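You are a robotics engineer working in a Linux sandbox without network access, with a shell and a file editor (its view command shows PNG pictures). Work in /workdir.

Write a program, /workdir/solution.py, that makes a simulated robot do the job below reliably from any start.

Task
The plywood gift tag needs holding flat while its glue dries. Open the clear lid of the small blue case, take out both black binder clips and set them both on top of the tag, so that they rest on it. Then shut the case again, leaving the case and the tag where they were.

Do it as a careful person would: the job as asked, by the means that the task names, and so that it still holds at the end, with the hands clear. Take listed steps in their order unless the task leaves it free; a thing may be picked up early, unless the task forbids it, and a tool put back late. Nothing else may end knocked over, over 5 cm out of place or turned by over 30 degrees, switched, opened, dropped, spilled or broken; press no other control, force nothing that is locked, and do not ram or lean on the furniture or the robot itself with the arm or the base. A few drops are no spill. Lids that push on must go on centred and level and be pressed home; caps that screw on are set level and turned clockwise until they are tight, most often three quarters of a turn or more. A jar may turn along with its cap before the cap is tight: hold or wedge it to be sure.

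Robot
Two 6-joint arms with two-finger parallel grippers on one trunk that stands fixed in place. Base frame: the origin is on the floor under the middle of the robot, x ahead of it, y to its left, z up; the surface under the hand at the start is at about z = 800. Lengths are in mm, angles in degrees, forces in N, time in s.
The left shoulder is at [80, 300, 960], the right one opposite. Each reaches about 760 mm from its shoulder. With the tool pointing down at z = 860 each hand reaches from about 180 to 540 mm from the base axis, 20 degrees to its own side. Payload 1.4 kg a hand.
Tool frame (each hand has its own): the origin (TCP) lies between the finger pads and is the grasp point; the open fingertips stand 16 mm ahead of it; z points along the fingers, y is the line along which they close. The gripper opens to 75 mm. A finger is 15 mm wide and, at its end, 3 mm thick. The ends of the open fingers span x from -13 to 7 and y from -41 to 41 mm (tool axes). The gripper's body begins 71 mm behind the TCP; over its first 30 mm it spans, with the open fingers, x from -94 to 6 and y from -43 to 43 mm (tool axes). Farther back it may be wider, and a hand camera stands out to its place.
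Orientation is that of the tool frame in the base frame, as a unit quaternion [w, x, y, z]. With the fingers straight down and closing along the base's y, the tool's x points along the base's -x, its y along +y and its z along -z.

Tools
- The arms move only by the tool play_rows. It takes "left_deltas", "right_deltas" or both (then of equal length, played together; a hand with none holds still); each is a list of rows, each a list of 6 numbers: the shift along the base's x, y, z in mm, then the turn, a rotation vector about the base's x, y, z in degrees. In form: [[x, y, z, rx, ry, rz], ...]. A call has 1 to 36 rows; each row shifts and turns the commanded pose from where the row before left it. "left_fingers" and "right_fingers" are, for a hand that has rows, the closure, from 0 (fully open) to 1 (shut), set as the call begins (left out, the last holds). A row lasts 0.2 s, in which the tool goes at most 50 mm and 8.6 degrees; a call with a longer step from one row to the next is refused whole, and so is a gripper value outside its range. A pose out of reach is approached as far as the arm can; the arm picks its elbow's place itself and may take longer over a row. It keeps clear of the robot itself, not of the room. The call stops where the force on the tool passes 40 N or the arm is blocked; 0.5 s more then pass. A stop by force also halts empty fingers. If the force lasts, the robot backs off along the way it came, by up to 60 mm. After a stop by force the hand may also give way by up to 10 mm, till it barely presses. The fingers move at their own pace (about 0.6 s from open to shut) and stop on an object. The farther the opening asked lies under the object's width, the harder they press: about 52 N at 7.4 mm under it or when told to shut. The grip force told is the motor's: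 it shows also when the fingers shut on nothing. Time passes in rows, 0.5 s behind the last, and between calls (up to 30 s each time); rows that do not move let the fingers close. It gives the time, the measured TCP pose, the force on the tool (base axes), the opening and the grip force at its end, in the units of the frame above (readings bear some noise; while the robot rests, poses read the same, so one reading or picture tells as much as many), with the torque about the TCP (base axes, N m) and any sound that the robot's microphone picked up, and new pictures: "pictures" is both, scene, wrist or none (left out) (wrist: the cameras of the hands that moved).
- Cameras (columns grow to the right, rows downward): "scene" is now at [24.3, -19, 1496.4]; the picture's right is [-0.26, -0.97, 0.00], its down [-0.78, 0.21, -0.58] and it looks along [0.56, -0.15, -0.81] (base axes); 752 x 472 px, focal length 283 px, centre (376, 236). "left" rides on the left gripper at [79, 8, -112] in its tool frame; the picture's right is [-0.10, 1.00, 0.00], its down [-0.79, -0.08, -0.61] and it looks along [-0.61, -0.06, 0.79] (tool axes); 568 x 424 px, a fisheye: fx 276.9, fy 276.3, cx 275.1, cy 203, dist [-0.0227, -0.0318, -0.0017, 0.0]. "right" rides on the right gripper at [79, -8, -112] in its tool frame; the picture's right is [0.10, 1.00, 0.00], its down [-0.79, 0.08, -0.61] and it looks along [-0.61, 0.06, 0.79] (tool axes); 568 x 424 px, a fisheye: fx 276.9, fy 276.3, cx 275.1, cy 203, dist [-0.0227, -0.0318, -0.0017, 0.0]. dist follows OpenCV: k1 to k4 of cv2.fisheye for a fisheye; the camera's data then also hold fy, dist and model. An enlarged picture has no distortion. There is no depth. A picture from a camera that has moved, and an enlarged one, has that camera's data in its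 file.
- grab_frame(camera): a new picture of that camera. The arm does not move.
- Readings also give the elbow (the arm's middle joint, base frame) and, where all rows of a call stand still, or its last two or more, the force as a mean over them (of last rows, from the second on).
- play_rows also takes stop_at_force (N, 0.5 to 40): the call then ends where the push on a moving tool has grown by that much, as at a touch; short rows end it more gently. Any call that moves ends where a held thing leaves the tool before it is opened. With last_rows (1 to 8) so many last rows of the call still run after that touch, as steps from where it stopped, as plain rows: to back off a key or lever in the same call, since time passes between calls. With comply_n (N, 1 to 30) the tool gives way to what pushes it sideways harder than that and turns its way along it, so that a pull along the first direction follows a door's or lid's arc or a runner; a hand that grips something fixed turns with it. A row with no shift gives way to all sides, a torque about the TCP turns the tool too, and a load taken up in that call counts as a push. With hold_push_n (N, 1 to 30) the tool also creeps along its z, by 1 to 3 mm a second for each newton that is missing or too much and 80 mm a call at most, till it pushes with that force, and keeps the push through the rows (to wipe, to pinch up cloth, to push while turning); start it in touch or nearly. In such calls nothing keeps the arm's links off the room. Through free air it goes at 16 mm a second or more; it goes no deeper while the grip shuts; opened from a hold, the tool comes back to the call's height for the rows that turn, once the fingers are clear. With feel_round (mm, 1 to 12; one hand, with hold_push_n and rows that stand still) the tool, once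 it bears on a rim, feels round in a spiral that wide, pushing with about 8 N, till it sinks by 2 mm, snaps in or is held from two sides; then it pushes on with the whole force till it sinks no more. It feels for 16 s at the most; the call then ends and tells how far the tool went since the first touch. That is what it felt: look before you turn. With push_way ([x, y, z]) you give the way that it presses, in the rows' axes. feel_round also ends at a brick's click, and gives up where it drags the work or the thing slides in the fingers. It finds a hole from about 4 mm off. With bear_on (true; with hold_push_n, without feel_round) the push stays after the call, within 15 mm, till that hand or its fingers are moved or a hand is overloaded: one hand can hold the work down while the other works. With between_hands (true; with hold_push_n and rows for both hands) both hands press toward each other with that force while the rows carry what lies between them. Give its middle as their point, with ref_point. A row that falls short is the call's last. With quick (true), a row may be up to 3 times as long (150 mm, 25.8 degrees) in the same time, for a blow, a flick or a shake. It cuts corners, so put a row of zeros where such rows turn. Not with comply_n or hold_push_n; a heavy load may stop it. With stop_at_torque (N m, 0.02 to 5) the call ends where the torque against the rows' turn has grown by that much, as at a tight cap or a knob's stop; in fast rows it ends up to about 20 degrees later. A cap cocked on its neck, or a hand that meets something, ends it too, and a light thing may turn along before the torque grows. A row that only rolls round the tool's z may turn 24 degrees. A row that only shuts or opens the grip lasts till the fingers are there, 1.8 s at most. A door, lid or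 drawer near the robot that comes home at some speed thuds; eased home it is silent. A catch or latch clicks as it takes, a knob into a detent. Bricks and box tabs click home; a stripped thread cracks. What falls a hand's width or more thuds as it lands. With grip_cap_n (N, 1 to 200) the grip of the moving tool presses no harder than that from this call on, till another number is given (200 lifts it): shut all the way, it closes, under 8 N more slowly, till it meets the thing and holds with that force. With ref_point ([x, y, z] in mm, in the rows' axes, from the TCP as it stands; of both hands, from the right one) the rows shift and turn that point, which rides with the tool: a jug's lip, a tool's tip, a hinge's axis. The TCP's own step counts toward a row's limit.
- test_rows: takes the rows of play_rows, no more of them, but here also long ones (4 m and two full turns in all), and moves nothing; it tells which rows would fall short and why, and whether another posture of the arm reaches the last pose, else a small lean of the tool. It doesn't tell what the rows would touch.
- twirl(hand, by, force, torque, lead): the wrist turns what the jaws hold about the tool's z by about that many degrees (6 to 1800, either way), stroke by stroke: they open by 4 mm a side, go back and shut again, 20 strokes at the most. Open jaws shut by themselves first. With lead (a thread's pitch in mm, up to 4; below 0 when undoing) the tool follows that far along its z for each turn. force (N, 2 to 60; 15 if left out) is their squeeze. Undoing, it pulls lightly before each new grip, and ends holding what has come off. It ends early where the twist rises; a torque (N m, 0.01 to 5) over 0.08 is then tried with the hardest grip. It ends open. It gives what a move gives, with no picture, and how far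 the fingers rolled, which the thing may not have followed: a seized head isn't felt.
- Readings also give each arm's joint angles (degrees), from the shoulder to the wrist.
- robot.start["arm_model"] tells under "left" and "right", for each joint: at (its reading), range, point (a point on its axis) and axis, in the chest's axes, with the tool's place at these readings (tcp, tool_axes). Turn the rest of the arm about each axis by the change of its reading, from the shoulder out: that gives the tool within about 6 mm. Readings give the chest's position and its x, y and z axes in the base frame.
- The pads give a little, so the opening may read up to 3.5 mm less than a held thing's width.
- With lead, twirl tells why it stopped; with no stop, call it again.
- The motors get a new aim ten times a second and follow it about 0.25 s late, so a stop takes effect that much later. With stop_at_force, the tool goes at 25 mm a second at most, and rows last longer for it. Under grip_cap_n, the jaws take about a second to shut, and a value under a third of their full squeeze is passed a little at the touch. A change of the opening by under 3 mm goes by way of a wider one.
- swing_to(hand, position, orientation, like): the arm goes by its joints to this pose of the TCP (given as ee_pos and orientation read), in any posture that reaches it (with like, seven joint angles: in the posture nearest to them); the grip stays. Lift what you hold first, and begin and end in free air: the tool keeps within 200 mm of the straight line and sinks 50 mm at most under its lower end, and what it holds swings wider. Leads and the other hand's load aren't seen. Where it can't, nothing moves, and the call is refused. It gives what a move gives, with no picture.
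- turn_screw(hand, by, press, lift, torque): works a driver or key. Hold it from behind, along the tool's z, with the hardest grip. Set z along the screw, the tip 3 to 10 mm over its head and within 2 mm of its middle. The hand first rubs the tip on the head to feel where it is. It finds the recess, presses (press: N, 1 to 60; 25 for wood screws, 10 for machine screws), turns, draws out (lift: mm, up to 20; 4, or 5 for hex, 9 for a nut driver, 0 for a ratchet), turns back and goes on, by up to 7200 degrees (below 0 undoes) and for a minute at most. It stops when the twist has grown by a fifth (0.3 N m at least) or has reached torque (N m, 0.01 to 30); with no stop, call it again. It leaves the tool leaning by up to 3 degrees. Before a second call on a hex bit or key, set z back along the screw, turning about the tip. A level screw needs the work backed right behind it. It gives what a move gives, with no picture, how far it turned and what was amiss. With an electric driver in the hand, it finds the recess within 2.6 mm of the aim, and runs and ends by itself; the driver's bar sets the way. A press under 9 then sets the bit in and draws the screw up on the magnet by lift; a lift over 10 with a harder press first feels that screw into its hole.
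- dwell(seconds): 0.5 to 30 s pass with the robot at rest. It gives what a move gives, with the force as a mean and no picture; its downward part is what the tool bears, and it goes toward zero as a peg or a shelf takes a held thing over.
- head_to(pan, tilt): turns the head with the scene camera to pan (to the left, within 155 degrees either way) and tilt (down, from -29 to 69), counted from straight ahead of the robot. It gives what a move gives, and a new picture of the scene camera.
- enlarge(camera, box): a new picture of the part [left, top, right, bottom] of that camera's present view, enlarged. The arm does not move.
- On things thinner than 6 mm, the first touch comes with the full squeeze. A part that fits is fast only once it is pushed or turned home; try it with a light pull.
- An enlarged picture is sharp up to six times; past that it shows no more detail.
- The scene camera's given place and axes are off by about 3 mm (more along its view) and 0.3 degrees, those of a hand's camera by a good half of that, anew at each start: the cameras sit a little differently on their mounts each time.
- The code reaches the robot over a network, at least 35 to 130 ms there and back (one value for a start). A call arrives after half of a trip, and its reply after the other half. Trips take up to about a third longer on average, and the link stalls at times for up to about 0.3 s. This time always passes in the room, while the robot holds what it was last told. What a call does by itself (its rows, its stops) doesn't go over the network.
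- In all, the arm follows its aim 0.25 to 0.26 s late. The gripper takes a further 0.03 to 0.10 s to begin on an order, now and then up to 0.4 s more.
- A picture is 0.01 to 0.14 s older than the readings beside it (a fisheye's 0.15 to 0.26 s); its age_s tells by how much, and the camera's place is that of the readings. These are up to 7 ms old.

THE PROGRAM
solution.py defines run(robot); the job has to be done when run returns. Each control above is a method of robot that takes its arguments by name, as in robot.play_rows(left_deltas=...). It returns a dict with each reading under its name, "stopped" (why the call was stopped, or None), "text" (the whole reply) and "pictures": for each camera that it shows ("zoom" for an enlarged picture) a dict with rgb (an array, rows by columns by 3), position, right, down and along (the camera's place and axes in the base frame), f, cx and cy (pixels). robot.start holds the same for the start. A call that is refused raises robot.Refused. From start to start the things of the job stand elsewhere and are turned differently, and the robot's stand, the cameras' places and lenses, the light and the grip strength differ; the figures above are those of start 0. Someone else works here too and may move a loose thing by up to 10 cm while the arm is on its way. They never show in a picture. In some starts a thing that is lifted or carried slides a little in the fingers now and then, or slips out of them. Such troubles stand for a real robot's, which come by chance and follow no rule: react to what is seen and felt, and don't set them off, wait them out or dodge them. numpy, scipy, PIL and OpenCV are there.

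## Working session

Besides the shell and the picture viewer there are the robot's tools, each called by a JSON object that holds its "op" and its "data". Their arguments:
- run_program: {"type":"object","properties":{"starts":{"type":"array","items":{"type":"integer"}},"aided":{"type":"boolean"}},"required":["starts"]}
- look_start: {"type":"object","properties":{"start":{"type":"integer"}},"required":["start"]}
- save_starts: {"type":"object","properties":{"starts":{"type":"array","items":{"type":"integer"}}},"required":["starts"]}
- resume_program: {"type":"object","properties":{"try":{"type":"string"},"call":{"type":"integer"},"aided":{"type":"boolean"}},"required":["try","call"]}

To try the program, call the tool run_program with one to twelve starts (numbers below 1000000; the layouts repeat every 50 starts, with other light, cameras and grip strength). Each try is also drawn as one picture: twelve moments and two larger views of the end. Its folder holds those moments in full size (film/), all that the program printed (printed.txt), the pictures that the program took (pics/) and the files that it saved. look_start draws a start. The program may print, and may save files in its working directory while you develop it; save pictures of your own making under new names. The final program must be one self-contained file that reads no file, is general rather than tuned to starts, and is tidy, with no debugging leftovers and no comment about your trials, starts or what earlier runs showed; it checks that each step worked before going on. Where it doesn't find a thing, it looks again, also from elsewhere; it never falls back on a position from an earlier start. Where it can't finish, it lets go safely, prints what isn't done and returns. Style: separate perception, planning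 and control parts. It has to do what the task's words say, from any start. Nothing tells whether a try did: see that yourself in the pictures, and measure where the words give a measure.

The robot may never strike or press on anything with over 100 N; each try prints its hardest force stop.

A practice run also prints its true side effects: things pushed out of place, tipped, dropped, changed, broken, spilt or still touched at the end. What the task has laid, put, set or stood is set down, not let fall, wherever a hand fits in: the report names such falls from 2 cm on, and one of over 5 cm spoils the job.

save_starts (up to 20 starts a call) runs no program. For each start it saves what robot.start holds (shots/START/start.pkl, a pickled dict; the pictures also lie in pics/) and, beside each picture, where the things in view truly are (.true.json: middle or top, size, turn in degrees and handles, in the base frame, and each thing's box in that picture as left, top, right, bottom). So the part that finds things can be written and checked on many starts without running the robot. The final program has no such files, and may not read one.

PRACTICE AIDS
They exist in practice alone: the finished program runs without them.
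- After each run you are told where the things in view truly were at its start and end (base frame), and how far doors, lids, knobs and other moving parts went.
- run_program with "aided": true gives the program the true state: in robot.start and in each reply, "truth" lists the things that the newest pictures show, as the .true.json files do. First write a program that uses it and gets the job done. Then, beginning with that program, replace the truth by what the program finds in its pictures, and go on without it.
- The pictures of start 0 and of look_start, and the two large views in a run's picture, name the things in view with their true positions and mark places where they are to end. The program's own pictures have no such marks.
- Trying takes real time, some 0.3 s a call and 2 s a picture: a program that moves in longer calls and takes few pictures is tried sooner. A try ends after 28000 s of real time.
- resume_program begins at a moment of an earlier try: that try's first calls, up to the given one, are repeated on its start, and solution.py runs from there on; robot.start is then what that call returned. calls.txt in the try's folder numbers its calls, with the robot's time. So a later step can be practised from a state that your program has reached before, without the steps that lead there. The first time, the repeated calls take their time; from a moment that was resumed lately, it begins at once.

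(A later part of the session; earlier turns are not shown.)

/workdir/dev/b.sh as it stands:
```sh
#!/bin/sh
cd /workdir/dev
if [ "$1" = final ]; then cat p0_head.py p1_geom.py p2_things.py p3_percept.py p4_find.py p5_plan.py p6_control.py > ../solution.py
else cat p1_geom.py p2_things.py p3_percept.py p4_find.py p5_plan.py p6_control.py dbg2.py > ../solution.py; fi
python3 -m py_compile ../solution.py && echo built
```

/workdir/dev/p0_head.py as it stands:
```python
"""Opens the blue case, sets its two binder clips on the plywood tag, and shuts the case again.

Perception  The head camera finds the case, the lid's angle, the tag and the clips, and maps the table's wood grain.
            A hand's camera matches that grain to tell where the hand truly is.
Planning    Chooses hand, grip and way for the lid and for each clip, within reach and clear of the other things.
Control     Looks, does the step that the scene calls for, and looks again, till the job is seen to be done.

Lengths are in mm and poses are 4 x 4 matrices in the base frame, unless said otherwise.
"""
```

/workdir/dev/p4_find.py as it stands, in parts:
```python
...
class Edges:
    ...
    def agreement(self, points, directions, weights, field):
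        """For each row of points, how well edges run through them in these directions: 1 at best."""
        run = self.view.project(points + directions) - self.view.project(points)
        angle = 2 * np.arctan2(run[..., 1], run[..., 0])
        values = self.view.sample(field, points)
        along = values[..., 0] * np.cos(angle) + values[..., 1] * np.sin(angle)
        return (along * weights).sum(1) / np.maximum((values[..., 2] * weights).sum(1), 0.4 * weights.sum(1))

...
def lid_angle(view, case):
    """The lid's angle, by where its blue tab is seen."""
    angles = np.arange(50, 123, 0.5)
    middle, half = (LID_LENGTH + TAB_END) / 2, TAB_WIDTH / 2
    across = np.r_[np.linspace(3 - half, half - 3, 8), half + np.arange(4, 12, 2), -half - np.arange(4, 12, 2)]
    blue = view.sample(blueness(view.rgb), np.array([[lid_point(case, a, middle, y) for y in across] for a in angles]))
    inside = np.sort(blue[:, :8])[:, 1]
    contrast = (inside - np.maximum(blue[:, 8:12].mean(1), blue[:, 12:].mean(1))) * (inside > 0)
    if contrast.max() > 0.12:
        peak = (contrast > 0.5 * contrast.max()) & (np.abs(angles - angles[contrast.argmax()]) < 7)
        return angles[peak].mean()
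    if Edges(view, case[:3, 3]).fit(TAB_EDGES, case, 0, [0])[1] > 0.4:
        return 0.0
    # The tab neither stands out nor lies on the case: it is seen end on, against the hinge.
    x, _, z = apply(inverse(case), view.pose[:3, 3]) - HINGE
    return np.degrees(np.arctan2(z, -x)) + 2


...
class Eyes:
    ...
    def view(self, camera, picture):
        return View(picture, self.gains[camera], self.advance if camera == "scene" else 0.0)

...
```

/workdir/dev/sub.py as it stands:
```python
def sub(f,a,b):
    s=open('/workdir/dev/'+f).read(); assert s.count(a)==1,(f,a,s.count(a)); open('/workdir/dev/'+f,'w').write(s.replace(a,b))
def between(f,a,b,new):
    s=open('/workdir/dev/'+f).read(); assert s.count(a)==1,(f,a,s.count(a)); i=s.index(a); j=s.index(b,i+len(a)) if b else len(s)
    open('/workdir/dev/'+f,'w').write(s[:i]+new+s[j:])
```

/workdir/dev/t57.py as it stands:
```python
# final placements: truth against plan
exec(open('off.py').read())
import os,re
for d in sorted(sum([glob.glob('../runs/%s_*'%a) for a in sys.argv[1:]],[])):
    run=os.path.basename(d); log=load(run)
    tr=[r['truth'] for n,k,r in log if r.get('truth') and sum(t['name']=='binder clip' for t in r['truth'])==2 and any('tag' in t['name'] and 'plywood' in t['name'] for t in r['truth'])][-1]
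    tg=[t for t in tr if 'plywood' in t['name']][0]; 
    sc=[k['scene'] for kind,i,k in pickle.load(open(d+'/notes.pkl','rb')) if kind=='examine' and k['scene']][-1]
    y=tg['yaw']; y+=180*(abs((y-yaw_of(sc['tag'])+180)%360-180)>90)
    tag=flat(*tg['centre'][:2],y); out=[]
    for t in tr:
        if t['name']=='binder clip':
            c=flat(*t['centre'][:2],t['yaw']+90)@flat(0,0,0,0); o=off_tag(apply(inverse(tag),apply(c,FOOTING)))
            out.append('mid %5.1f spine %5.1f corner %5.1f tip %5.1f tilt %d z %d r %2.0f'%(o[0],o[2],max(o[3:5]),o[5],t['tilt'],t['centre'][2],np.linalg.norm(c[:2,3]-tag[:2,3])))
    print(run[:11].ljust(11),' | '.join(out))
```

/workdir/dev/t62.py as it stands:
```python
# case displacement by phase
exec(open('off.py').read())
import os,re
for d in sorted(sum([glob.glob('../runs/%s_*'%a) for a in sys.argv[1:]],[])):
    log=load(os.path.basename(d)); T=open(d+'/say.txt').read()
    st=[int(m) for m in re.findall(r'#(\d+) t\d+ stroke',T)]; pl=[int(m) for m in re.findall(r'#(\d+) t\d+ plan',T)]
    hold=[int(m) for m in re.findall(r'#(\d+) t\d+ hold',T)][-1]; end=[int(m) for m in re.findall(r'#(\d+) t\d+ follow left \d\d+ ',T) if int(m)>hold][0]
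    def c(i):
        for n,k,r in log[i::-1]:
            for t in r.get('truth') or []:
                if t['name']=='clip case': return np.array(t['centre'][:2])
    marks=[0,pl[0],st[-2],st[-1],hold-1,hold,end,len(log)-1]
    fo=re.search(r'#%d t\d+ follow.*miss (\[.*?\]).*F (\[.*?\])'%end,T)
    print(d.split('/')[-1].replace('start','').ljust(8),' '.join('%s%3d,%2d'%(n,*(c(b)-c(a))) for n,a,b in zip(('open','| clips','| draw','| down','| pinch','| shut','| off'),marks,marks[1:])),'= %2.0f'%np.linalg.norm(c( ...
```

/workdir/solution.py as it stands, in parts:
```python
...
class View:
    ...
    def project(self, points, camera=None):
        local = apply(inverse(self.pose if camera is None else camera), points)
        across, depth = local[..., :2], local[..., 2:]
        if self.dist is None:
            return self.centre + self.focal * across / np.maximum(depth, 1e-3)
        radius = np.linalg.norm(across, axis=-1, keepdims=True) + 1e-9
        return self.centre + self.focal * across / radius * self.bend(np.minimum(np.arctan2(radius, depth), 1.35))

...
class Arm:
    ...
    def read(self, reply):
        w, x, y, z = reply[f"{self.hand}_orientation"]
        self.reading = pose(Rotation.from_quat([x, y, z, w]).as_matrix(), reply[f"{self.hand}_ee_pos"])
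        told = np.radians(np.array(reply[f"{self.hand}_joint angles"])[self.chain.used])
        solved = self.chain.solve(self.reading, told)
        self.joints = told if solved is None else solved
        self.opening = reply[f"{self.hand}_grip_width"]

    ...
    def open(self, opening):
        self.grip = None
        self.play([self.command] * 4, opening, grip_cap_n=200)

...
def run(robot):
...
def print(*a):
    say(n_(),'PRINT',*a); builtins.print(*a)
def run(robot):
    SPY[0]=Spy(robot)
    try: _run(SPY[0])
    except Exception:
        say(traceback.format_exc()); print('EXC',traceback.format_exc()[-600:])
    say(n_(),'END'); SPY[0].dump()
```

{"op": "run_program", "data": {"starts": [103,203,253,72,122,63], "aided": true}}

```text
start 103: the program ran to its end; ended at 230 s after 97 calls; force stops 0; side effects: none; picture: runs/032_start103/film.png
truly, at the start (base frame, mm): clip case lid middle [434.0, 100.0, 831.0], turned to -0.0 degrees (shut 0.0, open 120.0); binder clip middle [435.0, 125.0, 811.0], turned -85.0 degrees; plywood gift tag middle [479.0, -23.0, 801.0], turned 60.0 degrees; binder clip middle [435.0, 75.0, 811.0], turned -85.0 degrees; clip case middle [435.0, 100.0, 815.0], turned -90.0 degrees; grey ink pad lid middle [579.0, -472.0, 820.0], turned 2.0 degrees; grey ink pad middle [579.0, -472.0, 814.0], turned 2.0 degrees; embosser crank middle [657.0, 325.0, 870.0], turned to 0.0 degrees (shut 0.0, open 360.0); stamps drawer middle [498.0, 365.0, 618.0], slid to 0.0 (shut 0.0, open 340.0); masking tape strip middle [692.0, -324.0, 813.0], turned -90.0 degrees; card panel middle [717.0, -216.0, 810.0], its own corners [[646.0, -163.0, 810.0], [648.0, -272.0, 810.0], [789.0, -269.0, 810.0], [787.0,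 -160.0, 810.0]], 100% lying open; scrap paper sheet middle [748.0, -238.0, 809.0], its own corners [[639.0, -156.0, 809.0], [640.0, -321.0, 809.0], [857.0, -320.0, 809.0], [856.0, -154.0, 809.0]], 100% lying open; stamping press middle [748.0, -240.0, 812.0], turned -90.0 degrees; background stamp middle [720.0, -463.0, 817.0], turned -89.0 degrees; glass craft mat middle [758.0, -294.0, 802.0], turned -90.0 degrees; stamping press lid middle [749.0, -446.0, 812.0], turned to 181.0 degrees (shut 0.0, open 181.0)
truly, at the end (base frame, mm): clip case lid middle [439.0, 101.0, 831.0], turned to -0.0 degrees (shut 0.0, open 120.0); binder clip middle [469.0, -41.0, 811.0], turned -101.0 degrees; plywood gift tag middle [479.0, -23.0, 801.0], turned 60.0 degrees; binder clip middle [493.0, 3.0, 811.0], turned 8.0 degrees; grey ink pad lid middle [579.0, -472.0, 820.0], turned 2.0 degrees; grey ink pad middle [579.0, -472.0, 814.0], turned 2.0 degrees; embosser crank middle [657.0, 325.0, 870.0], turned to 0.0 degrees (shut 0.0, open 360.0); clip case middle [440.0, 101.0, 815.0], turned -89.0 degrees; stamps drawer middle [498.0, 365.0, 618.0], slid to 0.0 (shut 0.0, open 340.0); masking tape strip middle [692.0, -324.0, 813.0], turned -90.0 degrees; background stamp middle [720.0, -463.0, 817.0], turned -89.0 degrees; card panel middle [717.0, -216.0, 810.0], its own corners [[646.0, -163.0, 810.0], [648.0, -272.0, 810.0], [789.0, -269.0, 810.0], [787.0, -160.0, 810.0]], 100% lying open; stamping press lid middle [749.0, -446.0, 812.0], turned to 181.0 degrees (shut 0.0, open 181.0); foam pad middle [749.0, -455.0, 807.0], its own corners [[636.0, -377.0, 807.0], [644.0, -543.0, 806.0], [862.0, -532.0, 807.0], [854.0, -367.0, 807.0]], 100% lying open; inks drawer middle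 [498.0, 365.0, 514.0], slid to 0.0 (shut 0.0, open 340.0); glass craft mat middle [758.0, -294.0, 802.0], turned -90.0 degrees
truly, parts that move: clip case lid turns from 0 (shut) to 120 (open) degrees: -0 at the start, -0 to 105.7 on the way, -0 at the end; embosser crank turns from 0 (shut) to 360 (open) degrees: 0 at the start, 0 to 0 on the way, 0 at the end; stamps drawer slides from 0 (shut) to 340 (open) mm: 0 at the start, 0 to 0 on the way, 0 at the end; stamping press lid turns from 0 (shut) to 181 (open) degrees: 181 at the start, 181 to 181 on the way, 181 at the end; inks drawer slides from 0 (shut) to 340 (open) mm: 0 at the start, 0 to 0 on the way, 0 at the end; embossing folder leaf turns from 0 (shut) to 112 (open) degrees: -0 at the start, -0 to -0 on the way, -0 at the end; embosser platform slides from 0 (shut) to 252 (open) mm: 0 at the start, 0 to 0 on the way, 0 at the end
Done: both clips rest on the tag and the case is shut.

start 203: the program ran to its end; ended at 335 s after 144 calls; force stops 0; side effects: none; picture: runs/032_start203/film.png
truly, at the start (base frame, mm): clip case lid middle [434.0, 100.0, 831.0], turned to -0.0 degrees (shut 0.0, open 120.0); binder clip middle [435.0, 125.0, 811.0], turned -85.0 degrees; plywood gift tag middle [479.0, -23.0, 801.0], turned 60.0 degrees; binder clip middle [435.0, 75.0, 811.0], turned -85.0 degrees; clip case middle [435.0, 100.0, 815.0], turned -90.0 degrees; grey ink pad lid middle [579.0, -472.0, 820.0], turned 2.0 degrees; grey ink pad middle [579.0, -472.0, 814.0], turned 2.0 degrees; embosser crank middle [657.0, 325.0, 870.0], turned to 0.0 degrees (shut 0.0, open 360.0); stamps drawer middle [498.0, 365.0, 618.0], slid to 0.0 (shut 0.0, open 340.0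); masking tape strip middle [692.0, -324.0, 813.0], turned -90.0 degrees; card panel middle [717.0, -216.0, 810.0], its own corners [[646.0, -163.0, 810.0], [648.0, -272.0, 810.0], [789.0, -269.0, 810.0], [787.0, -160.0, 810.0]], 100% lying open; scrap paper sheet middle [748.0, -238.0, 809.0], its own corners [[639.0, -156.0, 809.0], [640.0, -321.0, 809.0], [857.0, -320.0, 809.0], [856.0, -154.0, 809.0]], 100% lying open; stamping press middle [748.0, -240.0, 812.0], turned -90.0 degrees; background stamp middle [720.0, -463.0, 817.0], turned -89.0 degrees; glass craft mat middle [758.0, -294.0, 802.0], turned -90.0 degrees; stamping press lid middle [749.0, -446.0, 812.0], turned to 181.0 degrees (shut 0.0, open 181.0)
truly, at the end (base frame, mm): clip case lid middle [438.0, 101.0, 831.0], turned to -0.0 degrees (shut 0.0, open 120.0); binder clip middle [496.0, -16.0, 811.0], turned 172.0 degrees; plywood gift tag middle [479.0, -23.0, 801.0], turned 60.0 degrees; binder clip middle [462.0, -46.0, 811.0], turned 168.0 degrees; grey ink pad lid middle [579.0, -472.0, 820.0], turned 2.0 degrees; grey ink pad middle [579.0, -472.0, 814.0], turned 2.0 degrees; embosser crank middle [657.0, 325.0, 870.0], turned to 0.0 degrees (shut 0.0, open 360.0); clip case middle [439.0, 101.0, 815.0], turned -89.0 degrees; stamps drawer middle [498.0, 365.0, 618.0], slid to 0.0 (shut 0.0, open 340.0); masking tape strip middle [692.0, -324.0, 813.0], turned -90.0 degrees; background stamp middle [720.0, -463.0, 817.0], turned -89.0 degrees; card panel middle [717.0, -216.0, 810.0], its own corners [[646.0, -163.0, 810.0], [648.0, -272.0, 810.0], [789.0, -269.0, 810.0], [787.0, -160.0, 810.0]], 100% lying open; stamping press lid middle [749.0, -446.0, 812.0], turned to 181.0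 degrees (shut 0.0, open 181.0); inks drawer middle [498.0, 365.0, 514.0], slid to 0.0 (shut 0.0, open 340.0); foam pad middle [749.0, -455.0, 807.0], its own corners [[636.0, -377.0, 807.0], [644.0, -543.0, 806.0], [862.0, -532.0, 807.0], [854.0, -367.0, 807.0]], 100% lying open; glass craft mat middle [758.0, -294.0, 802.0], turned -90.0 degrees
truly, parts that move: clip case lid turns from 0 (shut) to 120 (open) degrees: -0 at the start, -0 to 104.4 on the way, -0 at the end; embosser crank turns from 0 (shut) to 360 (open) degrees: 0 at the start, 0 to 0 on the way, 0 at the end; stamps drawer slides from 0 (shut) to 340 (open) mm: 0 at the start, 0 to 0 on the way, 0 at the end; stamping press lid turns from 0 (shut) to 181 (open) degrees: 181 at the start, 181 to 181 on the way, 181 at the end; inks drawer slides from 0 (shut) to 340 (open) mm: 0 at the start, 0 to 0 on the way, 0 at the end; embossing folder leaf turns from 0 (shut) to 112 (open) degrees: -0 at the start, -0 to -0 on the way, -0 at the end; embosser platform slides from 0 (shut) to 252 (open) mm: 0 at the start, 0 to 0 on the way, 0 at the end
Done: both clips rest on the tag and the case is shut.

start 253: the program ran to its end; ended at 266 s after 118 calls; force stops 0; side effects: none; picture: runs/032_start253/film.png
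truly, at the start (base frame, mm): clip case lid middle [434.0, 100.0, 831.0], turned to -0.0 degrees (shut 0.0, open 120.0); binder clip middle [435.0, 125.0, 811.0], turned -85.0 degrees; plywood gift tag middle [479.0, -23.0, 801.0], turned 60.0 degrees; binder clip middle [435.0, 75.0, 811.0], turned -85.0 degrees; clip case middle [435.0, 100.0, 815.0], turned -90.0 degrees; grey ink pad lid middle [579.0, -472.0, 820.0], turned 2.0 degrees; grey ink pad middle [579.0, -472.0, 814.0], turned 2.0 degrees; embosser crank middle [657.0, 325.0, 870.0], turned to 0.0 degrees (shut 0.0, open 360.0); stamps drawer middle [498.0, 365.0, 618.0], slid to 0.0 (shut 0.0, open 340.0); masking tape strip middle [692.0, -324.0, 813.0], turned -90.0 degrees; card panel middle [717.0, -216.0, 810.0], its own corners [[646.0, -163.0, 810.0], [648.0, -272.0, 810.0], [789.0, -269.0, 810.0], [787.0, -160.0, 810.0]], 100% lying open; scrap paper sheet middle [748.0, -238.0, 809.0], its own corners [[639.0, -156.0, 809.0], [640.0, -321.0, 809.0], [857.0, -320.0, 809.0], [856.0, -154.0, 809.0]], 100% lying open; stamping press middle [748.0, -240.0, 812.0], turned -90.0 degrees; background stamp middle [720.0, -463.0, 817.0], turned -89.0 degrees; glass craft mat middle [758.0, -294.0, 802.0], turned -90.0 degrees; stamping press lid middle [749.0, -446.0, 812.0], turned to 181.0 degrees (shut 0.0, open 181.0)
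truly, at the end (base frame, mm): clip case lid middle [437.0, 101.0, 831.0], turned to -0.0 degrees (shut 0.0, open 120.0); binder clip middle [496.0, -17.0, 811.0], turned -170.0 degrees; plywood gift tag middle [479.0, -23.0, 801.0], turned 60.0 degrees; binder clip middle [463.0, -48.0, 811.0], turned 168.0 degrees; grey ink pad lid middle [579.0, -472.0, 820.0], turned 2.0 degrees; grey ink pad middle [579.0, -472.0, 814.0], turned 2.0 degrees; embosser crank middle [657.0, 325.0, 870.0], turned to 0.0 degrees (shut 0.0, open 360.0); clip case middle [438.0, 101.0, 815.0], turned -90.0 degrees; stamps drawer middle [498.0, 365.0, 618.0], slid to 0.0 (shut 0.0, open 340.0); masking tape strip middle [692.0, -324.0, 813.0], turned -90.0 degrees; background stamp middle [720.0, -463.0, 817.0], turned -89.0 degrees; card panel middle [717.0, -216.0, 810.0], its own corners [[646.0, -163.0, 810.0], [648.0, -272.0, 810.0], [789.0, -269.0, 810.0], [787.0, -160.0, 810.0]], 100% lying open; stamping press lid middle [749.0, -446.0, 812.0], turned to 181.0 degrees (shut 0.0, open 181.0); foam pad middle [749.0, -455.0, 807.0], its own corners [[636.0, -377.0, 807.0], [644.0, -543.0, 806.0], [862.0, -532.0, 807.0], [854.0, -367.0, 807.0]], 100% lying open; inks drawer middle [498.0, 365.0, 514.0], slid to 0.0 (shut 0.0, open 340.0); glass craft mat middle [758.0, -294.0, 802.0], turned -90.0 degrees
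truly, parts that move: clip case lid turns from 0 (shut) to 120 (open) degrees: -0 at the start, -0 to 105.9 on the way, -0 at the end; embosser crank turns from 0 (shut) to 360 (open) degrees: 0 at the start, 0 to 0 on the way, 0 at the end; stamps drawer slides from 0 (shut) to 340 (open) mm: 0 at the start, 0 to 0 on the way, 0 at the end; stamping press lid turns from 0 (shut) to 181 (open) degrees: 181 at the start, 181 to 181 on the way, 181 at the end; inks drawer slides from 0 (shut) to 340 (open) mm: 0 at the start, 0 to 0 on the way, 0 at the end; embossing folder leaf turns from 0 (shut) to 112 (open) degrees: -0 at the start, -0 to -0 on the way, -0 at the end; embosser platform slides from 0 (shut) to 252 (open) mm: 0 at the start, 0 to 0 on the way, 0 at the end
Done: both clips rest on the tag and the case is shut.

start 72: the program ran to its end; ended at 241 s after 100 calls; force stops 0; side effects: none; picture: runs/032_start72/film.png
truly, at the start (base frame, mm): clip case lid middle [484.0, 100.0, 831.0], turned to -0.0 degrees (shut 0.0, open 120.0); binder clip middle [485.0, 125.0, 811.0], turned -85.0 degrees; plywood gift tag middle [523.0, -26.0, 801.0], turned -133.0 degrees; binder clip middle [485.0, 75.0, 811.0], turned -85.0 degrees; clip case middle [485.0, 100.0, 815.0], turned -90.0 degrees; grey ink pad lid middle [629.0, -472.0, 820.0], turned 2.0 degrees; grey ink pad middle [629.0, -472.0, 814.0], turned 2.0 degrees; embosser crank middle [707.0, 325.0, 870.0], turned to 0.0 degrees (shut 0.0, open 360.0); stamps drawer middle [548.0, 365.0, 618.0], slid to 0.0 (shut 0.0, open 340.0); masking tape strip middle [742.0, -324.0, 813.0], turned -90.0 degrees; card panel middle [767.0, -216.0, 810.0], its own corners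 [[696.0, -163.0, 810.0], [698.0, -272.0, 810.0], [839.0, -269.0, 810.0], [837.0, -160.0, 810.0]], 100% lying open; inks drawer middle [548.0, 365.0, 514.0], slid to 0.0 (shut 0.0, open 340.0); background stamp middle [770.0, -463.0, 817.0], turned -89.0 degrees; scrap paper sheet middle [798.0, -238.0, 809.0], its own corners [[689.0, -156.0, 809.0], [690.0, -321.0, 809.0], [907.0, -320.0, 809.0], [906.0, -154.0, 809.0]], 100% lying open; stamping press middle [798.0, -240.0, 812.0], turned -90.0 degrees; glass craft mat middle [808.0, -294.0, 802.0], turned -90.0 degrees
truly, at the end (base frame, mm): clip case lid middle [488.0, 102.0, 831.0], turned to -0.0 degrees (shut 0.0, open 120.0); binder clip middle [512.0, -42.0, 811.0], turned -99.0 degrees; plywood gift tag middle [523.0, -26.0, 801.0], turned -133.0 degrees; binder clip middle [543.0, -8.0, 811.0], turned -24.0 degrees; grey ink pad lid middle [629.0, -472.0, 820.0], turned 2.0 degrees; grey ink pad middle [629.0, -472.0, 814.0], turned 2.0 degrees; clip case middle [489.0, 102.0, 815.0], turned -90.0 degrees; stamps drawer middle [548.0, 365.0, 618.0], slid to 0.0 (shut 0.0, open 340.0); embosser crank middle [707.0, 325.0, 870.0], turned to 0.0 degrees (shut 0.0, open 360.0); masking tape strip middle [742.0, -324.0, 813.0], turned -90.0 degrees; inks drawer middle [548.0, 365.0, 514.0], slid to 0.0 (shut 0.0, open 340.0); background stamp middle [770.0, -463.0, 817.0], turned -89.0 degrees; card panel middle [767.0, -216.0, 810.0], its own corners [[696.0, -163.0, 810.0], [698.0, -272.0, 810.0], [839.0, -269.0, 810.0], [837.0, -160.0, 810.0]], 100% lying open
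truly, parts that move: clip case lid turns from 0 (shut) to 120 (open) degrees: -0 at the start, -0 to 105.7 on the way, -0 at the end; embosser crank turns from 0 (shut) to 360 (open) degrees: 0 at the start, 0 to 0 on the way, 0 at the end; stamps drawer slides from 0 (shut) to 340 (open) mm: 0 at the start, 0 to 0 on the way, 0 at the end; inks drawer slides from 0 (shut) to 340 (open) mm: 0 at the start, 0 to 0 on the way, 0 at the end; embossing folder leaf turns from 0 (shut) to 112 (open) degrees: -0 at the start, -0 to -0 on the way, -0 at the end; embosser platform slides from 0 (shut) to 252 (open) mm: 0 at the start, 0 to 0 on the way, 0 at the end
Done: both clips rest on the tag and the case is shut.

start 122: the program ran to its end; ended at 229 s after 99 calls; force stops 0; side effects: none; picture: runs/032_start122/film.png
truly, at the start (base frame, mm): clip case lid middle [484.0, 100.0, 831.0], turned to -0.0 degrees (shut 0.0, open 120.0); binder clip middle [485.0, 125.0, 811.0], turned -85.0 degrees; plywood gift tag middle [523.0, -26.0, 801.0], turned -133.0 degrees; binder clip middle [485.0, 75.0, 811.0], turned -85.0 degrees; clip case middle [485.0, 100.0, 815.0], turned -90.0 degrees; grey ink pad lid middle [629.0, -472.0, 820.0], turned 2.0 degrees; grey ink pad middle [629.0, -472.0, 814.0], turned 2.0 degrees; embosser crank middle [707.0, 325.0, 870.0], turned to 0.0 degrees (shut 0.0, open 360.0); stamps drawer middle [548.0, 365.0, 618.0], slid to 0.0 (shut 0.0, open 340.0); masking tape strip middle [742.0, -324.0, 813.0], turned -90.0 degrees; card panel middle [767.0, -216.0, 810.0], its own corners [[696.0, -163.0, 810.0], [698.0, -272.0, 810.0], [839.0, -269.0, 810.0], [837.0, -160.0, 810.0]], 100% lying open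; inks drawer middle [548.0, 365.0, 514.0], slid to 0.0 (shut 0.0, open 340.0); scrap paper sheet middle [798.0, -238.0, 809.0], its own corners [[689.0, -156.0, 809.0], [690.0, -321.0, 809.0], [907.0, -320.0, 809.0], [906.0, -154.0, 809.0]], 100% lying open; stamping press middle [798.0, -240.0, 812.0], turned -90.0 degrees; background stamp middle [770.0, -463.0, 817.0], turned -89.0 degrees; glass craft mat middle [808.0, -294.0, 802.0], turned -90.0 degrees
truly, at the end (base frame, mm): clip case lid middle [489.0, 101.0, 831.0], turned to -0.0 degrees (shut 0.0, open 120.0); binder clip middle [510.0, -39.0, 811.0], turned -100.0 degrees; plywood gift tag middle [523.0, -26.0, 801.0], turned -133.0 degrees; binder clip middle [544.0, -7.0, 811.0], turned -22.0 degrees; grey ink pad lid middle [629.0, -472.0, 820.0], turned 2.0 degrees; grey ink pad middle [629.0, -472.0, 814.0], turned 2.0 degrees; clip case middle [490.0, 101.0, 815.0], turned -90.0 degrees; stamps drawer middle [548.0, 365.0, 618.0], slid to 0.0 (shut 0.0, open 340.0); embosser crank middle [707.0, 325.0, 870.0], turned to 0.0 degrees (shut 0.0, open 360.0); masking tape strip middle [742.0, -324.0, 813.0], turned -90.0 degrees; inks drawer middle [548.0, 365.0, 514.0], slid to 0.0 (shut 0.0, open 340.0); background stamp middle [770.0, -463.0, 817.0], turned -89.0 degrees; card panel middle [767.0, -216.0, 810.0], its own corners [[696.0, -163.0, 810.0], [698.0, -272.0, 810.0], [839.0, -269.0, 810.0], [837.0, -160.0, 810.0]], 100% lying open
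truly, parts that move: clip case lid turns from 0 (shut) to 120 (open) degrees: -0 at the start, -0 to 103.9 on the way, -0 at the end; embosser crank turns from 0 (shut) to 360 (open) degrees: 0 at the start, 0 to 0 on the way, 0 at the end; stamps drawer slides from 0 (shut) to 340 (open) mm: 0 at the start, 0 to 0 on the way, 0 at the end; inks drawer slides from 0 (shut) to 340 (open) mm: 0 at the start, 0 to 0 on the way, 0 at the end; embossing folder leaf turns from 0 (shut) to 112 (open) degrees: -0 at the start, -0 to -0 on the way, -0 at the end; embosser platform slides from 0 (shut) to 252 (open) mm: 0 at the start, 0 to 0 on the way, 0 at the end
Done: both clips rest on the tag and the case is shut.

start 63: the program ran to its end; ended at 215 s after 91 calls; force stops 0; side effects: none; picture: runs/032_start63/film.png
truly, at the start (base frame, mm): clip case lid middle [534.0, 150.0, 831.0], turned to -0.0 degrees (shut 0.0, open 120.0); binder clip middle [535.0, 175.0, 811.0], turned -85.0 degrees; plywood gift tag middle [504.0, -4.0, 801.0], turned 6.0 degrees; binder clip middle [535.0, 125.0, 811.0], turned -85.0 degrees; clip case middle [535.0, 150.0, 815.0], turned -90.0 degrees; grey ink pad lid middle [679.0, -422.0, 820.0], turned 2.0 degrees; grey ink pad middle [679.0, -422.0, 814.0], turned 2.0 degrees; stamps drawer middle [598.0, 415.0, 618.0], slid to 0.0 (shut 0.0, open 340.0); embosser crank middle [757.0, 375.0, 870.0], turned to 0.0 degrees (shut 0.0, open 360.0); masking tape strip middle [792.0, -274.0, 813.0], turned -90.0 degrees; inks drawer middle [598.0, 415.0, 514.0], slid to 0.0 (shut 0.0, open 340.0); background stamp middle [820.0, -413.0, 817.0], turned -89.0 degrees; card panel middle [817.0, -166.0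, 810.0], its own corners [[746.0, -113.0, 810.0], [748.0, -222.0, 810.0], [889.0, -219.0, 810.0], [887.0, -110.0, 810.0]], 100% lying open
truly, at the end (base frame, mm): clip case lid middle [537.0, 152.0, 831.0], turned to -0.0 degrees (shut 0.0, open 120.0); binder clip middle [532.0, -13.0, 811.0], turned -104.0 degrees; plywood gift tag middle [504.0, -4.0, 801.0], turned 6.0 degrees; binder clip middle [483.0, -14.0, 811.0], turned -173.0 degrees; clip case middle [538.0, 152.0, 815.0], turned -89.0 degrees; grey ink pad lid middle [679.0, -422.0, 820.0], turned 2.0 degrees; grey ink pad middle [679.0, -422.0, 814.0], turned 2.0 degrees; stamps drawer middle [598.0, 415.0, 618.0], slid to 0.0 (shut 0.0, open 340.0); embosser crank middle [757.0, 375.0, 870.0], turned to 0.0 degrees (shut 0.0, open 360.0)
truly, parts that move: clip case lid turns from 0 (shut) to 120 (open) degrees: -0 at the start, -0 to 106 on the way, -0 at the end; stamps drawer slides from 0 (shut) to 340 (open) mm: 0 at the start, 0 to 0 on the way, 0 at the end; embosser crank turns from 0 (shut) to 360 (open) degrees: 0 at the start, 0 to 0 on the way, 0 at the end; inks drawer slides from 0 (shut) to 340 (open) mm: 0 at the start, 0 to 0 on the way, 0 at the end; embossing folder leaf turns from 0 (shut) to 112 (open) degrees: -0 at the start, -0 to -0 on the way, -0 at the end; embosser platform slides from 0 (shut) to 252 (open) mm: 0 at the start, 0 to 0 on the way, 0 at the end
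Done: both clips rest on the tag and the case is shut.
```

```bash
cd /workdir; python3 dev/sm.py 032 | cut -c1-330; cd dev; python3 t62.py 032; python3 t57.py 032; grep -h "plan " ../runs/032_start*/say.txt | cut -c1-170
```

```text
032_start103 l60:0>105 [L20/0 r3.1 y0 relay] [R35/0 r38.2 y99 s6.0] sag10.1(0.59) [L20/0 r7.4 y-10 s7.1] l30:0>72 l30:0>0 <#97 t230 Done: both clips rest on the tag and the case is shut.>
    min: loc 128.00 0.50 case 0.63 clip 0.56 tag 0.78 | scene tag 0.85 clip2 - clip3max 0.00 | settle max 1.5
032_start122 l60:0>105 [L20/0 r3.0 y0 relay] [R30/0 r43.2 y67 s5.4] [L25/0 r6.2 y-12 s6.6] l35:0>72 l30:0>0 <#99 t229 Done: both clips rest on the tag and the case is shut.>
    min: loc 112.00 0.38 case 0.60 clip 0.58 tag 0.80 | scene tag 0.84 clip2 - clip3max 0.00 | settle max 1.6
032_start203 l60:0>105 [L20/0 r3.1 y0 relay] [L20/0 r34.2 y-70 relay] [R40/180 r88.7 y-100 s5.4] [L20/0 r7.5 y-45 relay] [R35/180 r22.7 y-100 s6.0] l30:0>72 l30:0>0 <#139 heard: thud> <#144 t335 Done: both clips rest on the tag and the case is shut.>
    min: loc 102.00 0.37 case 0.63 clip 0.56 tag 0.65 | scene tag 0.80 clip2 - clip3max 0.00 | settle max 1.7
032_start253 l60:0>105 [L20/0 r3.0 y-45 relay] [R35/180 r25.3 y-100 s5.4] [L20/0 r7.5 y-45 relay] [R40/180 r25.7 y-80 s6.9] l30:0>72 l30:0>0 <#114 heard: thud> <#118 t266 Done: both clips rest on the tag and the case is shut.>
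    min: loc 116.00 0.46 case 0.65 clip 0.54 tag 0.67 | scene tag 0.82 clip2 - clip3max 0.00 | settle max 1.8
032_start63 l60:0>105 [L20/0 r3.1 y0 relay] [L35/0 r57.6 y-83 s6.9] [L25/0 r6.4 y-13 s6.9] l45:0>72 l30:0>0 <#91 t215 Done: both clips rest on the tag and the case is shut.>
    min: loc 69.00 0.33 case 0.61 clip 0.58 tag 0.69 | scene tag 0.80 clip2 - clip3max 0.00 | settle max 1.7
032_start72 l60:0>105 [L20/0 r3.1 y0 relay] [R30/0 r38.6 y66 s5.4] [L25/0 r5.5 y-13 s5.9] l35:0>72 l30:0>0 <#100 t241 Done: both clips rest on the tag and the case is shut.>
    min: loc 112.00 0.43 case 0.61 clip 0.52 tag 0.79 | scene tag 0.85 clip2 - clip3max 0.00 | settle max 1.8
032_103  open  1, 0 | clips  0,-1 | draw  0, 0 | down  0, 0 | pinch  1, 0 | shut  1, 1 | off  2, 1 =  5 miss [-1.8  0.4 -3.4]
032_122  open  0, 0 | clips  0, 1 | draw  0, 0 | down  0, 0 | pinch  1, 1 | shut  3,-2 | off  1, 1 =  5 miss [-2.7  3.  -2.6]
032_203  open  0, 0 | clips  0, 0 | draw  0, 0 | down  0, 0 | pinch  0, 0 | shut  2, 1 | off  2, 0 =  4 miss [-1.6  0.7 -2.8]
032_253  open  1, 0 | clips  0, 0 | draw  0, 0 | down  0, 0 | pinch  1,-1 | shut  0, 3 | off  1,-1 =  3 miss [-1.7  0.4 -3.1]
032_63   open  0, 0 | clips  0, 0 | draw  0, 0 | down  0, 0 | pinch  0, 0 | shut  2, 2 | off  1, 0 =  4 miss [-2.2 -0.5 -3.3]
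032_72   open  1, 0 | clips  0,-1 | draw  0, 0 | down  0, 0 | pinch  4, 2 | shut -2, 0 | off  1, 1 =  4 miss [-3.2  0.6 -3.6]
032_start10 mid -21.4 spine   0.7 corner   5.9 tip  -1.0 tilt 0 z 811 r 21 | mid -12.5 spine  -8.6 corner   4.0 tip   6.4 tilt 1 z 811 r 30
032_start12 mid -23.4 spine  -1.1 corner   7.6 tip  -4.5 tilt 0 z 811 r 18 | mid -13.8 spine -12.1 corner   2.8 tip   8.6 tilt 1 z 811 r 28
032_start20 mid -12.8 spine  -2.9 corner   3.1 tip  -3.8 tilt 0 z 811 r 18 | mid -13.6 spine -12.6 corner   2.6 tip   9.2 tilt 1 z 811 r 29
032_start25 mid -12.3 spine  -8.0 corner   2.3 tip   3.1 tilt 0 z 811 r 18 | mid -12.3 spine -14.5 corner   0.8 tip  10.5 tilt 2 z 811 r 30
032_start63 mid -12.1 spine -21.2 corner  -6.2 tip   7.5 tilt 1 z 811 r 29 | mid -16.2 spine  -5.3 corner   0.6 tip   7.7 tilt 2 z 811 r 23
032_start72 mid -21.1 spine  -4.9 corner   5.3 tip  -1.2 tilt 0 z 811 r 19 | mid -15.2 spine -13.0 corner   2.1 tip   7.5 tilt 1 z 811 r 27
#25 t46 plan 5.2s Grip(hand='left', pitch=20, heading=0, sag=0.0) room 3.1 to [380. -20. 800.   0.] slack -83.7 bare 213 spare 7 berth 15
#41 t84 plan 2.0s Grip(hand='right', pitch=35, heading=0, sag=0.0) room 38.2 to [489.7   3.9 803.   99.8] slack 6.0 bare 191 spare 7 berth 15
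#58 t121 plan 0.4s Grip(hand='left', pitch=20, heading=0, sag=0.0) room 7.4 to [471.  -42.9 803.  -10. ] slack 7.1 bare 203 spare 7 berth 15
#24 t44 plan 5.0s Grip(hand='left', pitch=20, heading=0, sag=0.0) room 3.0 to [420. -20. 800.   0.] slack -76.3 bare 199 spare 7 berth 15
#39 t81 plan 1.6s Grip(hand='right', pitch=30, heading=0, sag=0.0) room 43.2 to [542.9  -8.6 803.   67. ] slack 5.4 bare 181 spare 7 berth 15
#54 t114 plan 0.4s Grip(hand='left', pitch=25, heading=0, sag=0.0) room 6.2 to [514.  -41.8 803.  -12.7] slack 6.6 bare 188 spare 7 berth 15
#25 t50 plan 5.1s Grip(hand='left', pitch=20, heading=0, sag=0.0) room 3.1 to [400. -20. 800.   0.] slack -69.9 bare 213 spare 7 berth 15
#40 t88 plan 8.2s Grip(hand='left', pitch=20, heading=0, sag=0.0) room 34.2 to [400. -80. 800. -70.] slack -63.2 bare 192 spare 7 berth 15
#59 t136 plan 3.1s Grip(hand='right', pitch=40, heading=180, sag=0.0) room 88.7 to [ 465.4  -44.6  803.  -100. ] slack 5.4 bare 190 spare 7 berth 15
#80 t178 plan 3.3s Grip(hand='left', pitch=20, heading=0, sag=0.0) room 7.5 to [400. -20. 800. -45.] slack -69.8 bare 193 spare 7 berth 15
#97 t217 plan 0.6s Grip(hand='right', pitch=35, heading=180, sag=0.0) room 22.7 to [ 498.6  -17.   803.  -100. ] slack 6.0 bare 179 spare 7 berth 15
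#25 t44 plan 5.2s Grip(hand='left', pitch=20, heading=0, sag=0.0) room 3.0 to [380. -20. 800. -45.] slack -80.3 bare 203 spare 7 berth 15
#41 t82 plan 5.9s Grip(hand='right', pitch=35, heading=180, sag=0.0) room 25.3 to [ 459.4  -44.9  803.  -100.2] slack 5.4 bare 182 spare 7 berth 15
#58 t122 plan 3.3s Grip(hand='left', pitch=20, heading=0, sag=0.0) room 7.5 to [380. -20. 800. -45.] slack -80.5 bare 184 spare 7 berth 15
#73 t157 plan 0.7s Grip(hand='right', pitch=40, heading=180, sag=0.0) room 25.7 to [490.2 -15.9 803.  -80.2] slack 6.9 bare 164 spare 7 berth 15
#24 t45 plan 1.7s Grip(hand='left', pitch=20, heading=0, sag=0.0) room 3.1 to [440.  60. 800.   0.] slack -73.4 bare 187 spare 7 berth 15
#39 t78 plan 0.5s Grip(hand='left', pitch=35, heading=0, sag=0.0) room 57.6 to [482.8 -13.9 803.  -83.7] slack 6.9 bare 174 spare 7 berth 15
#54 t112 plan 0.8s Grip(hand='left', pitch=25, heading=0, sag=0.0) room 6.4 to [531.  -13.1 803.  -13.6] slack 6.9 bare 164 spare 7 berth 15
#26 t48 plan 5.4s Grip(hand='left', pitch=20, heading=0, sag=0.0) room 3.1 to [420. -20. 800.   0.] slack -79.6 bare 204 spare 7 berth 15
#42 t88 plan 1.6s Grip(hand='right', pitch=30, heading=0, sag=0.0) room 38.6 to [543.5 -13.9 803.   66. ] slack 5.4 bare 180 spare 7 berth 15
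#60 t128 plan 0.6s Grip(hand='left', pitch=25, heading=0, sag=0.0) room 5.5 to [513.2 -47.6 803.  -13.2] slack 5.9 bare 193 spare 7 berth 15
```

```bash
cd /workdir; dev/b.sh final; wc -l solution.py; awk 'length>120{print FILENAME": "FNR": "length}' solution.py; tail -c 200 solution.py | cat -A | tail -4; python3 -m pyflakes solution.py 2>&1 | head; python3 -m pycodestyle --max-line-length=120 solution.py 2>&1 | head -5
python3 - <<'E'
import ast,re,collections
s=open('/workdir/solution.py').read(); t=ast.parse(s)
names=set()
for n in ast.walk(t):
    if isinstance(n,(ast.FunctionDef,ast.ClassDef)): names.add(n.name)
    if isinstance(n,ast.Name) and isinstance(n.ctx,ast.Store): names.add(n.id)
    if isinstance(n,ast.Attribute) and isinstance(n.ctx,ast.Store): names.add(n.attr)
    if isinstance(n,ast.arg): names.add(n.arg)
    if isinstance(n,ast.alias): names.add(n.asname or n.name)
print([k for k in sorted(names) if len(re.findall(r'\b%s\b'%k,s))<2])
# locals stored and never loaded, or shadowing module names
top={n.name for n in t.body if isinstance(n,(ast.FunctionDef,ast.ClassDef))}
for f in ast.walk(t):
    if isinstance(f,ast.FunctionDef):
        st={n.id for n in ast.walk(f) if isinstance(n,ast.Name) and isinstance(n.ctx,ast.Store)}|{a.arg for a in f.args.args}
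        ld={n.id for n in ast.walk(f) if isinstance(n,ast.Name) and isinstance(n.ctx,ast.Load)}
        if st-ld-{'_','self'}: print(f.name,'unused',st-ld-{'_','self'})
        if st&top: print(f.name,'shadows',st&top)
print(re.findall(r'\n{4,}',s), [s[:m.start()].count('\n') for m in re.finditer(r'[^\n]\n\n(?:def|class|# ----)',s)])
E
grep -n "truth\|open(\|pickle\|print(" solution.py
```

```text
built
1517 solution.py
both clips rest on the tag and the case is shut.")$
    except (Trouble, Lost, robot.Refused) as reason:$
        job.withdraw()$
        print(f"Not done, as {reason}. Last seen: {job.left_undone()}.")$
python3.13: No module named pyflakes
python3.13: No module named pycodestyle
[]
lid_angle shadows {'peak'}
agreement shadows {'run'}
[] [18]
1289:    def open(self, opening):
1350:        arm.open(opening)
1499:                print("Looking again, as", trouble)
1514:        print("Done: both clips rest on the tag and the case is shut.")
1517:        print(f"Not done, as {reason}. Last seen: {job.left_undone()}.")
```

```bash
cd /workdir/dev; python3 - <<'E'
exec(open('sub.py').read())
sub('p4_find.py','''        peak = (contrast > 0.5 * contrast.max()) & (np.abs(angles - angles[contrast.argmax()]) < 7)
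        return angles[peak].mean()''','''        near = (contrast > 0.5 * contrast.max()) & (np.abs(angles - angles[contrast.argmax()]) < 7)
        return angles[near].mean()''')
sub('p4_find.py','''        run = self.view.project(points + directions) - self.view.project(points)
        angle = 2 * np.arctan2(run[..., 1], run[..., 0])''','''        course = self.view.project(points + directions) - self.view.project(points)
        angle = 2 * np.arctan2(course[..., 1], course[..., 0])''')
E
./b.sh final; sed -n 1,26p ../solution.py; grep -n -B3 -A2 "^# -----" ../solution.py | cut -c1-130 | sed -n 1,75p
```

```text
built
"""Opens the blue case, sets its two binder clips on the plywood tag, and shuts the case again.

Perception  The head camera finds the case, the lid's angle, the tag and the clips, and maps the table's wood grain.
            A hand's camera matches that grain to tell where the hand truly is.
Planning    Chooses hand, grip and way for the lid and for each clip, within reach and clear of the other things.
Control     Looks, does the step that the scene calls for, and looks again, till the job is seen to be done.

Lengths are in mm and poses are 4 x 4 matrices in the base frame, unless said otherwise.
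"""

from bisect import bisect_left
from contextlib import suppress
from dataclasses import dataclass, replace
from itertools import islice

import cv2
import numpy as np
from scipy.optimize import least_squares, nnls
from scipy.spatial.transform import Rotation

# ---------------------------------------------------------------- geometry

TABLE = 800.0


class Trouble(Exception):
18-from scipy.optimize import least_squares, nnls
19-from scipy.spatial.transform import Rotation
20-
21:# ---------------------------------------------------------------- geometry
22-
23-TABLE = 800.0
--
175-        self.leftover = (turn(turn_between(model, seen)), seen[:3, 3] - model[:3, 3])
176-
177-
178:# ---------------------------------------------------------------- the things' shapes
179-# Each thing's frame has its origin under its middle, on what it stands on.
180-
--
297-    return TABLE + 2.0 * in_case(case, points) + TAG_Z * (off_tag(apply(inverse(tag), points)) < 0)
298-
299-
300:# ---------------------------------------------------------------- perception: cameras
301-
302-
--
413-    return np.vstack(found)
414-
415-
416:# ---------------------------------------------------------------- perception: where a hand truly is
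417-
418-
--
555-    return shifted(given, fit.x) if np.abs(fit.fun).max() < 1.5 and np.linalg.norm(fit.x) < 13 else None
556-
557-
558:# ---------------------------------------------------------------- perception: the case
559-
560-
--
598-    return flat(*x[:3]), (x[3] if fit_distance else 0.0)
599-
600-
601:# ---------------------------------------------------------------- perception: fitting things by their edges
602-
603-
--
650-        return self.polish(frame, places[self.scores(frame, places, self.coarse).argmax()])
651-
652-
653:# ---------------------------------------------------------------- perception: lid, tag and clips
654-
655-
--
858-        return [apply(view.pose @ inverse(self.mounts[hand]), solid) for solid in solids]
859-
860-
861:# ---------------------------------------------------------------- planning: keeping clear
862-# A block is a frame, half its size in x and y, and the height of its top; it reaches all the way down.
863-
--
955-    return path[::-1]
956-
957-
958:# ---------------------------------------------------------------- planning: the lid
959-# The case is light and slides at a touch. So the lid is lifted on one finger, slid under its tab. To shut it, the
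960-# open fingers draw it forward as far as it stays up by itself; from there it is let down by its tab, held lightly.
--
1026-    raise Trouble("no hand reaches the lid")
1027-
1028-
1029:# ---------------------------------------------------------------- planning: the clips
1030-
1031-# Points of a clip, and how far outside the tag's outline each may lie while the clip rests on the tag.
--
1188-            if way:
1189-                return way
1190-        raise Trouble("no hand can bring a clip from where it lies to the tag")
1191:# ---------------------------------------------------------------- control: one arm
1192-
```

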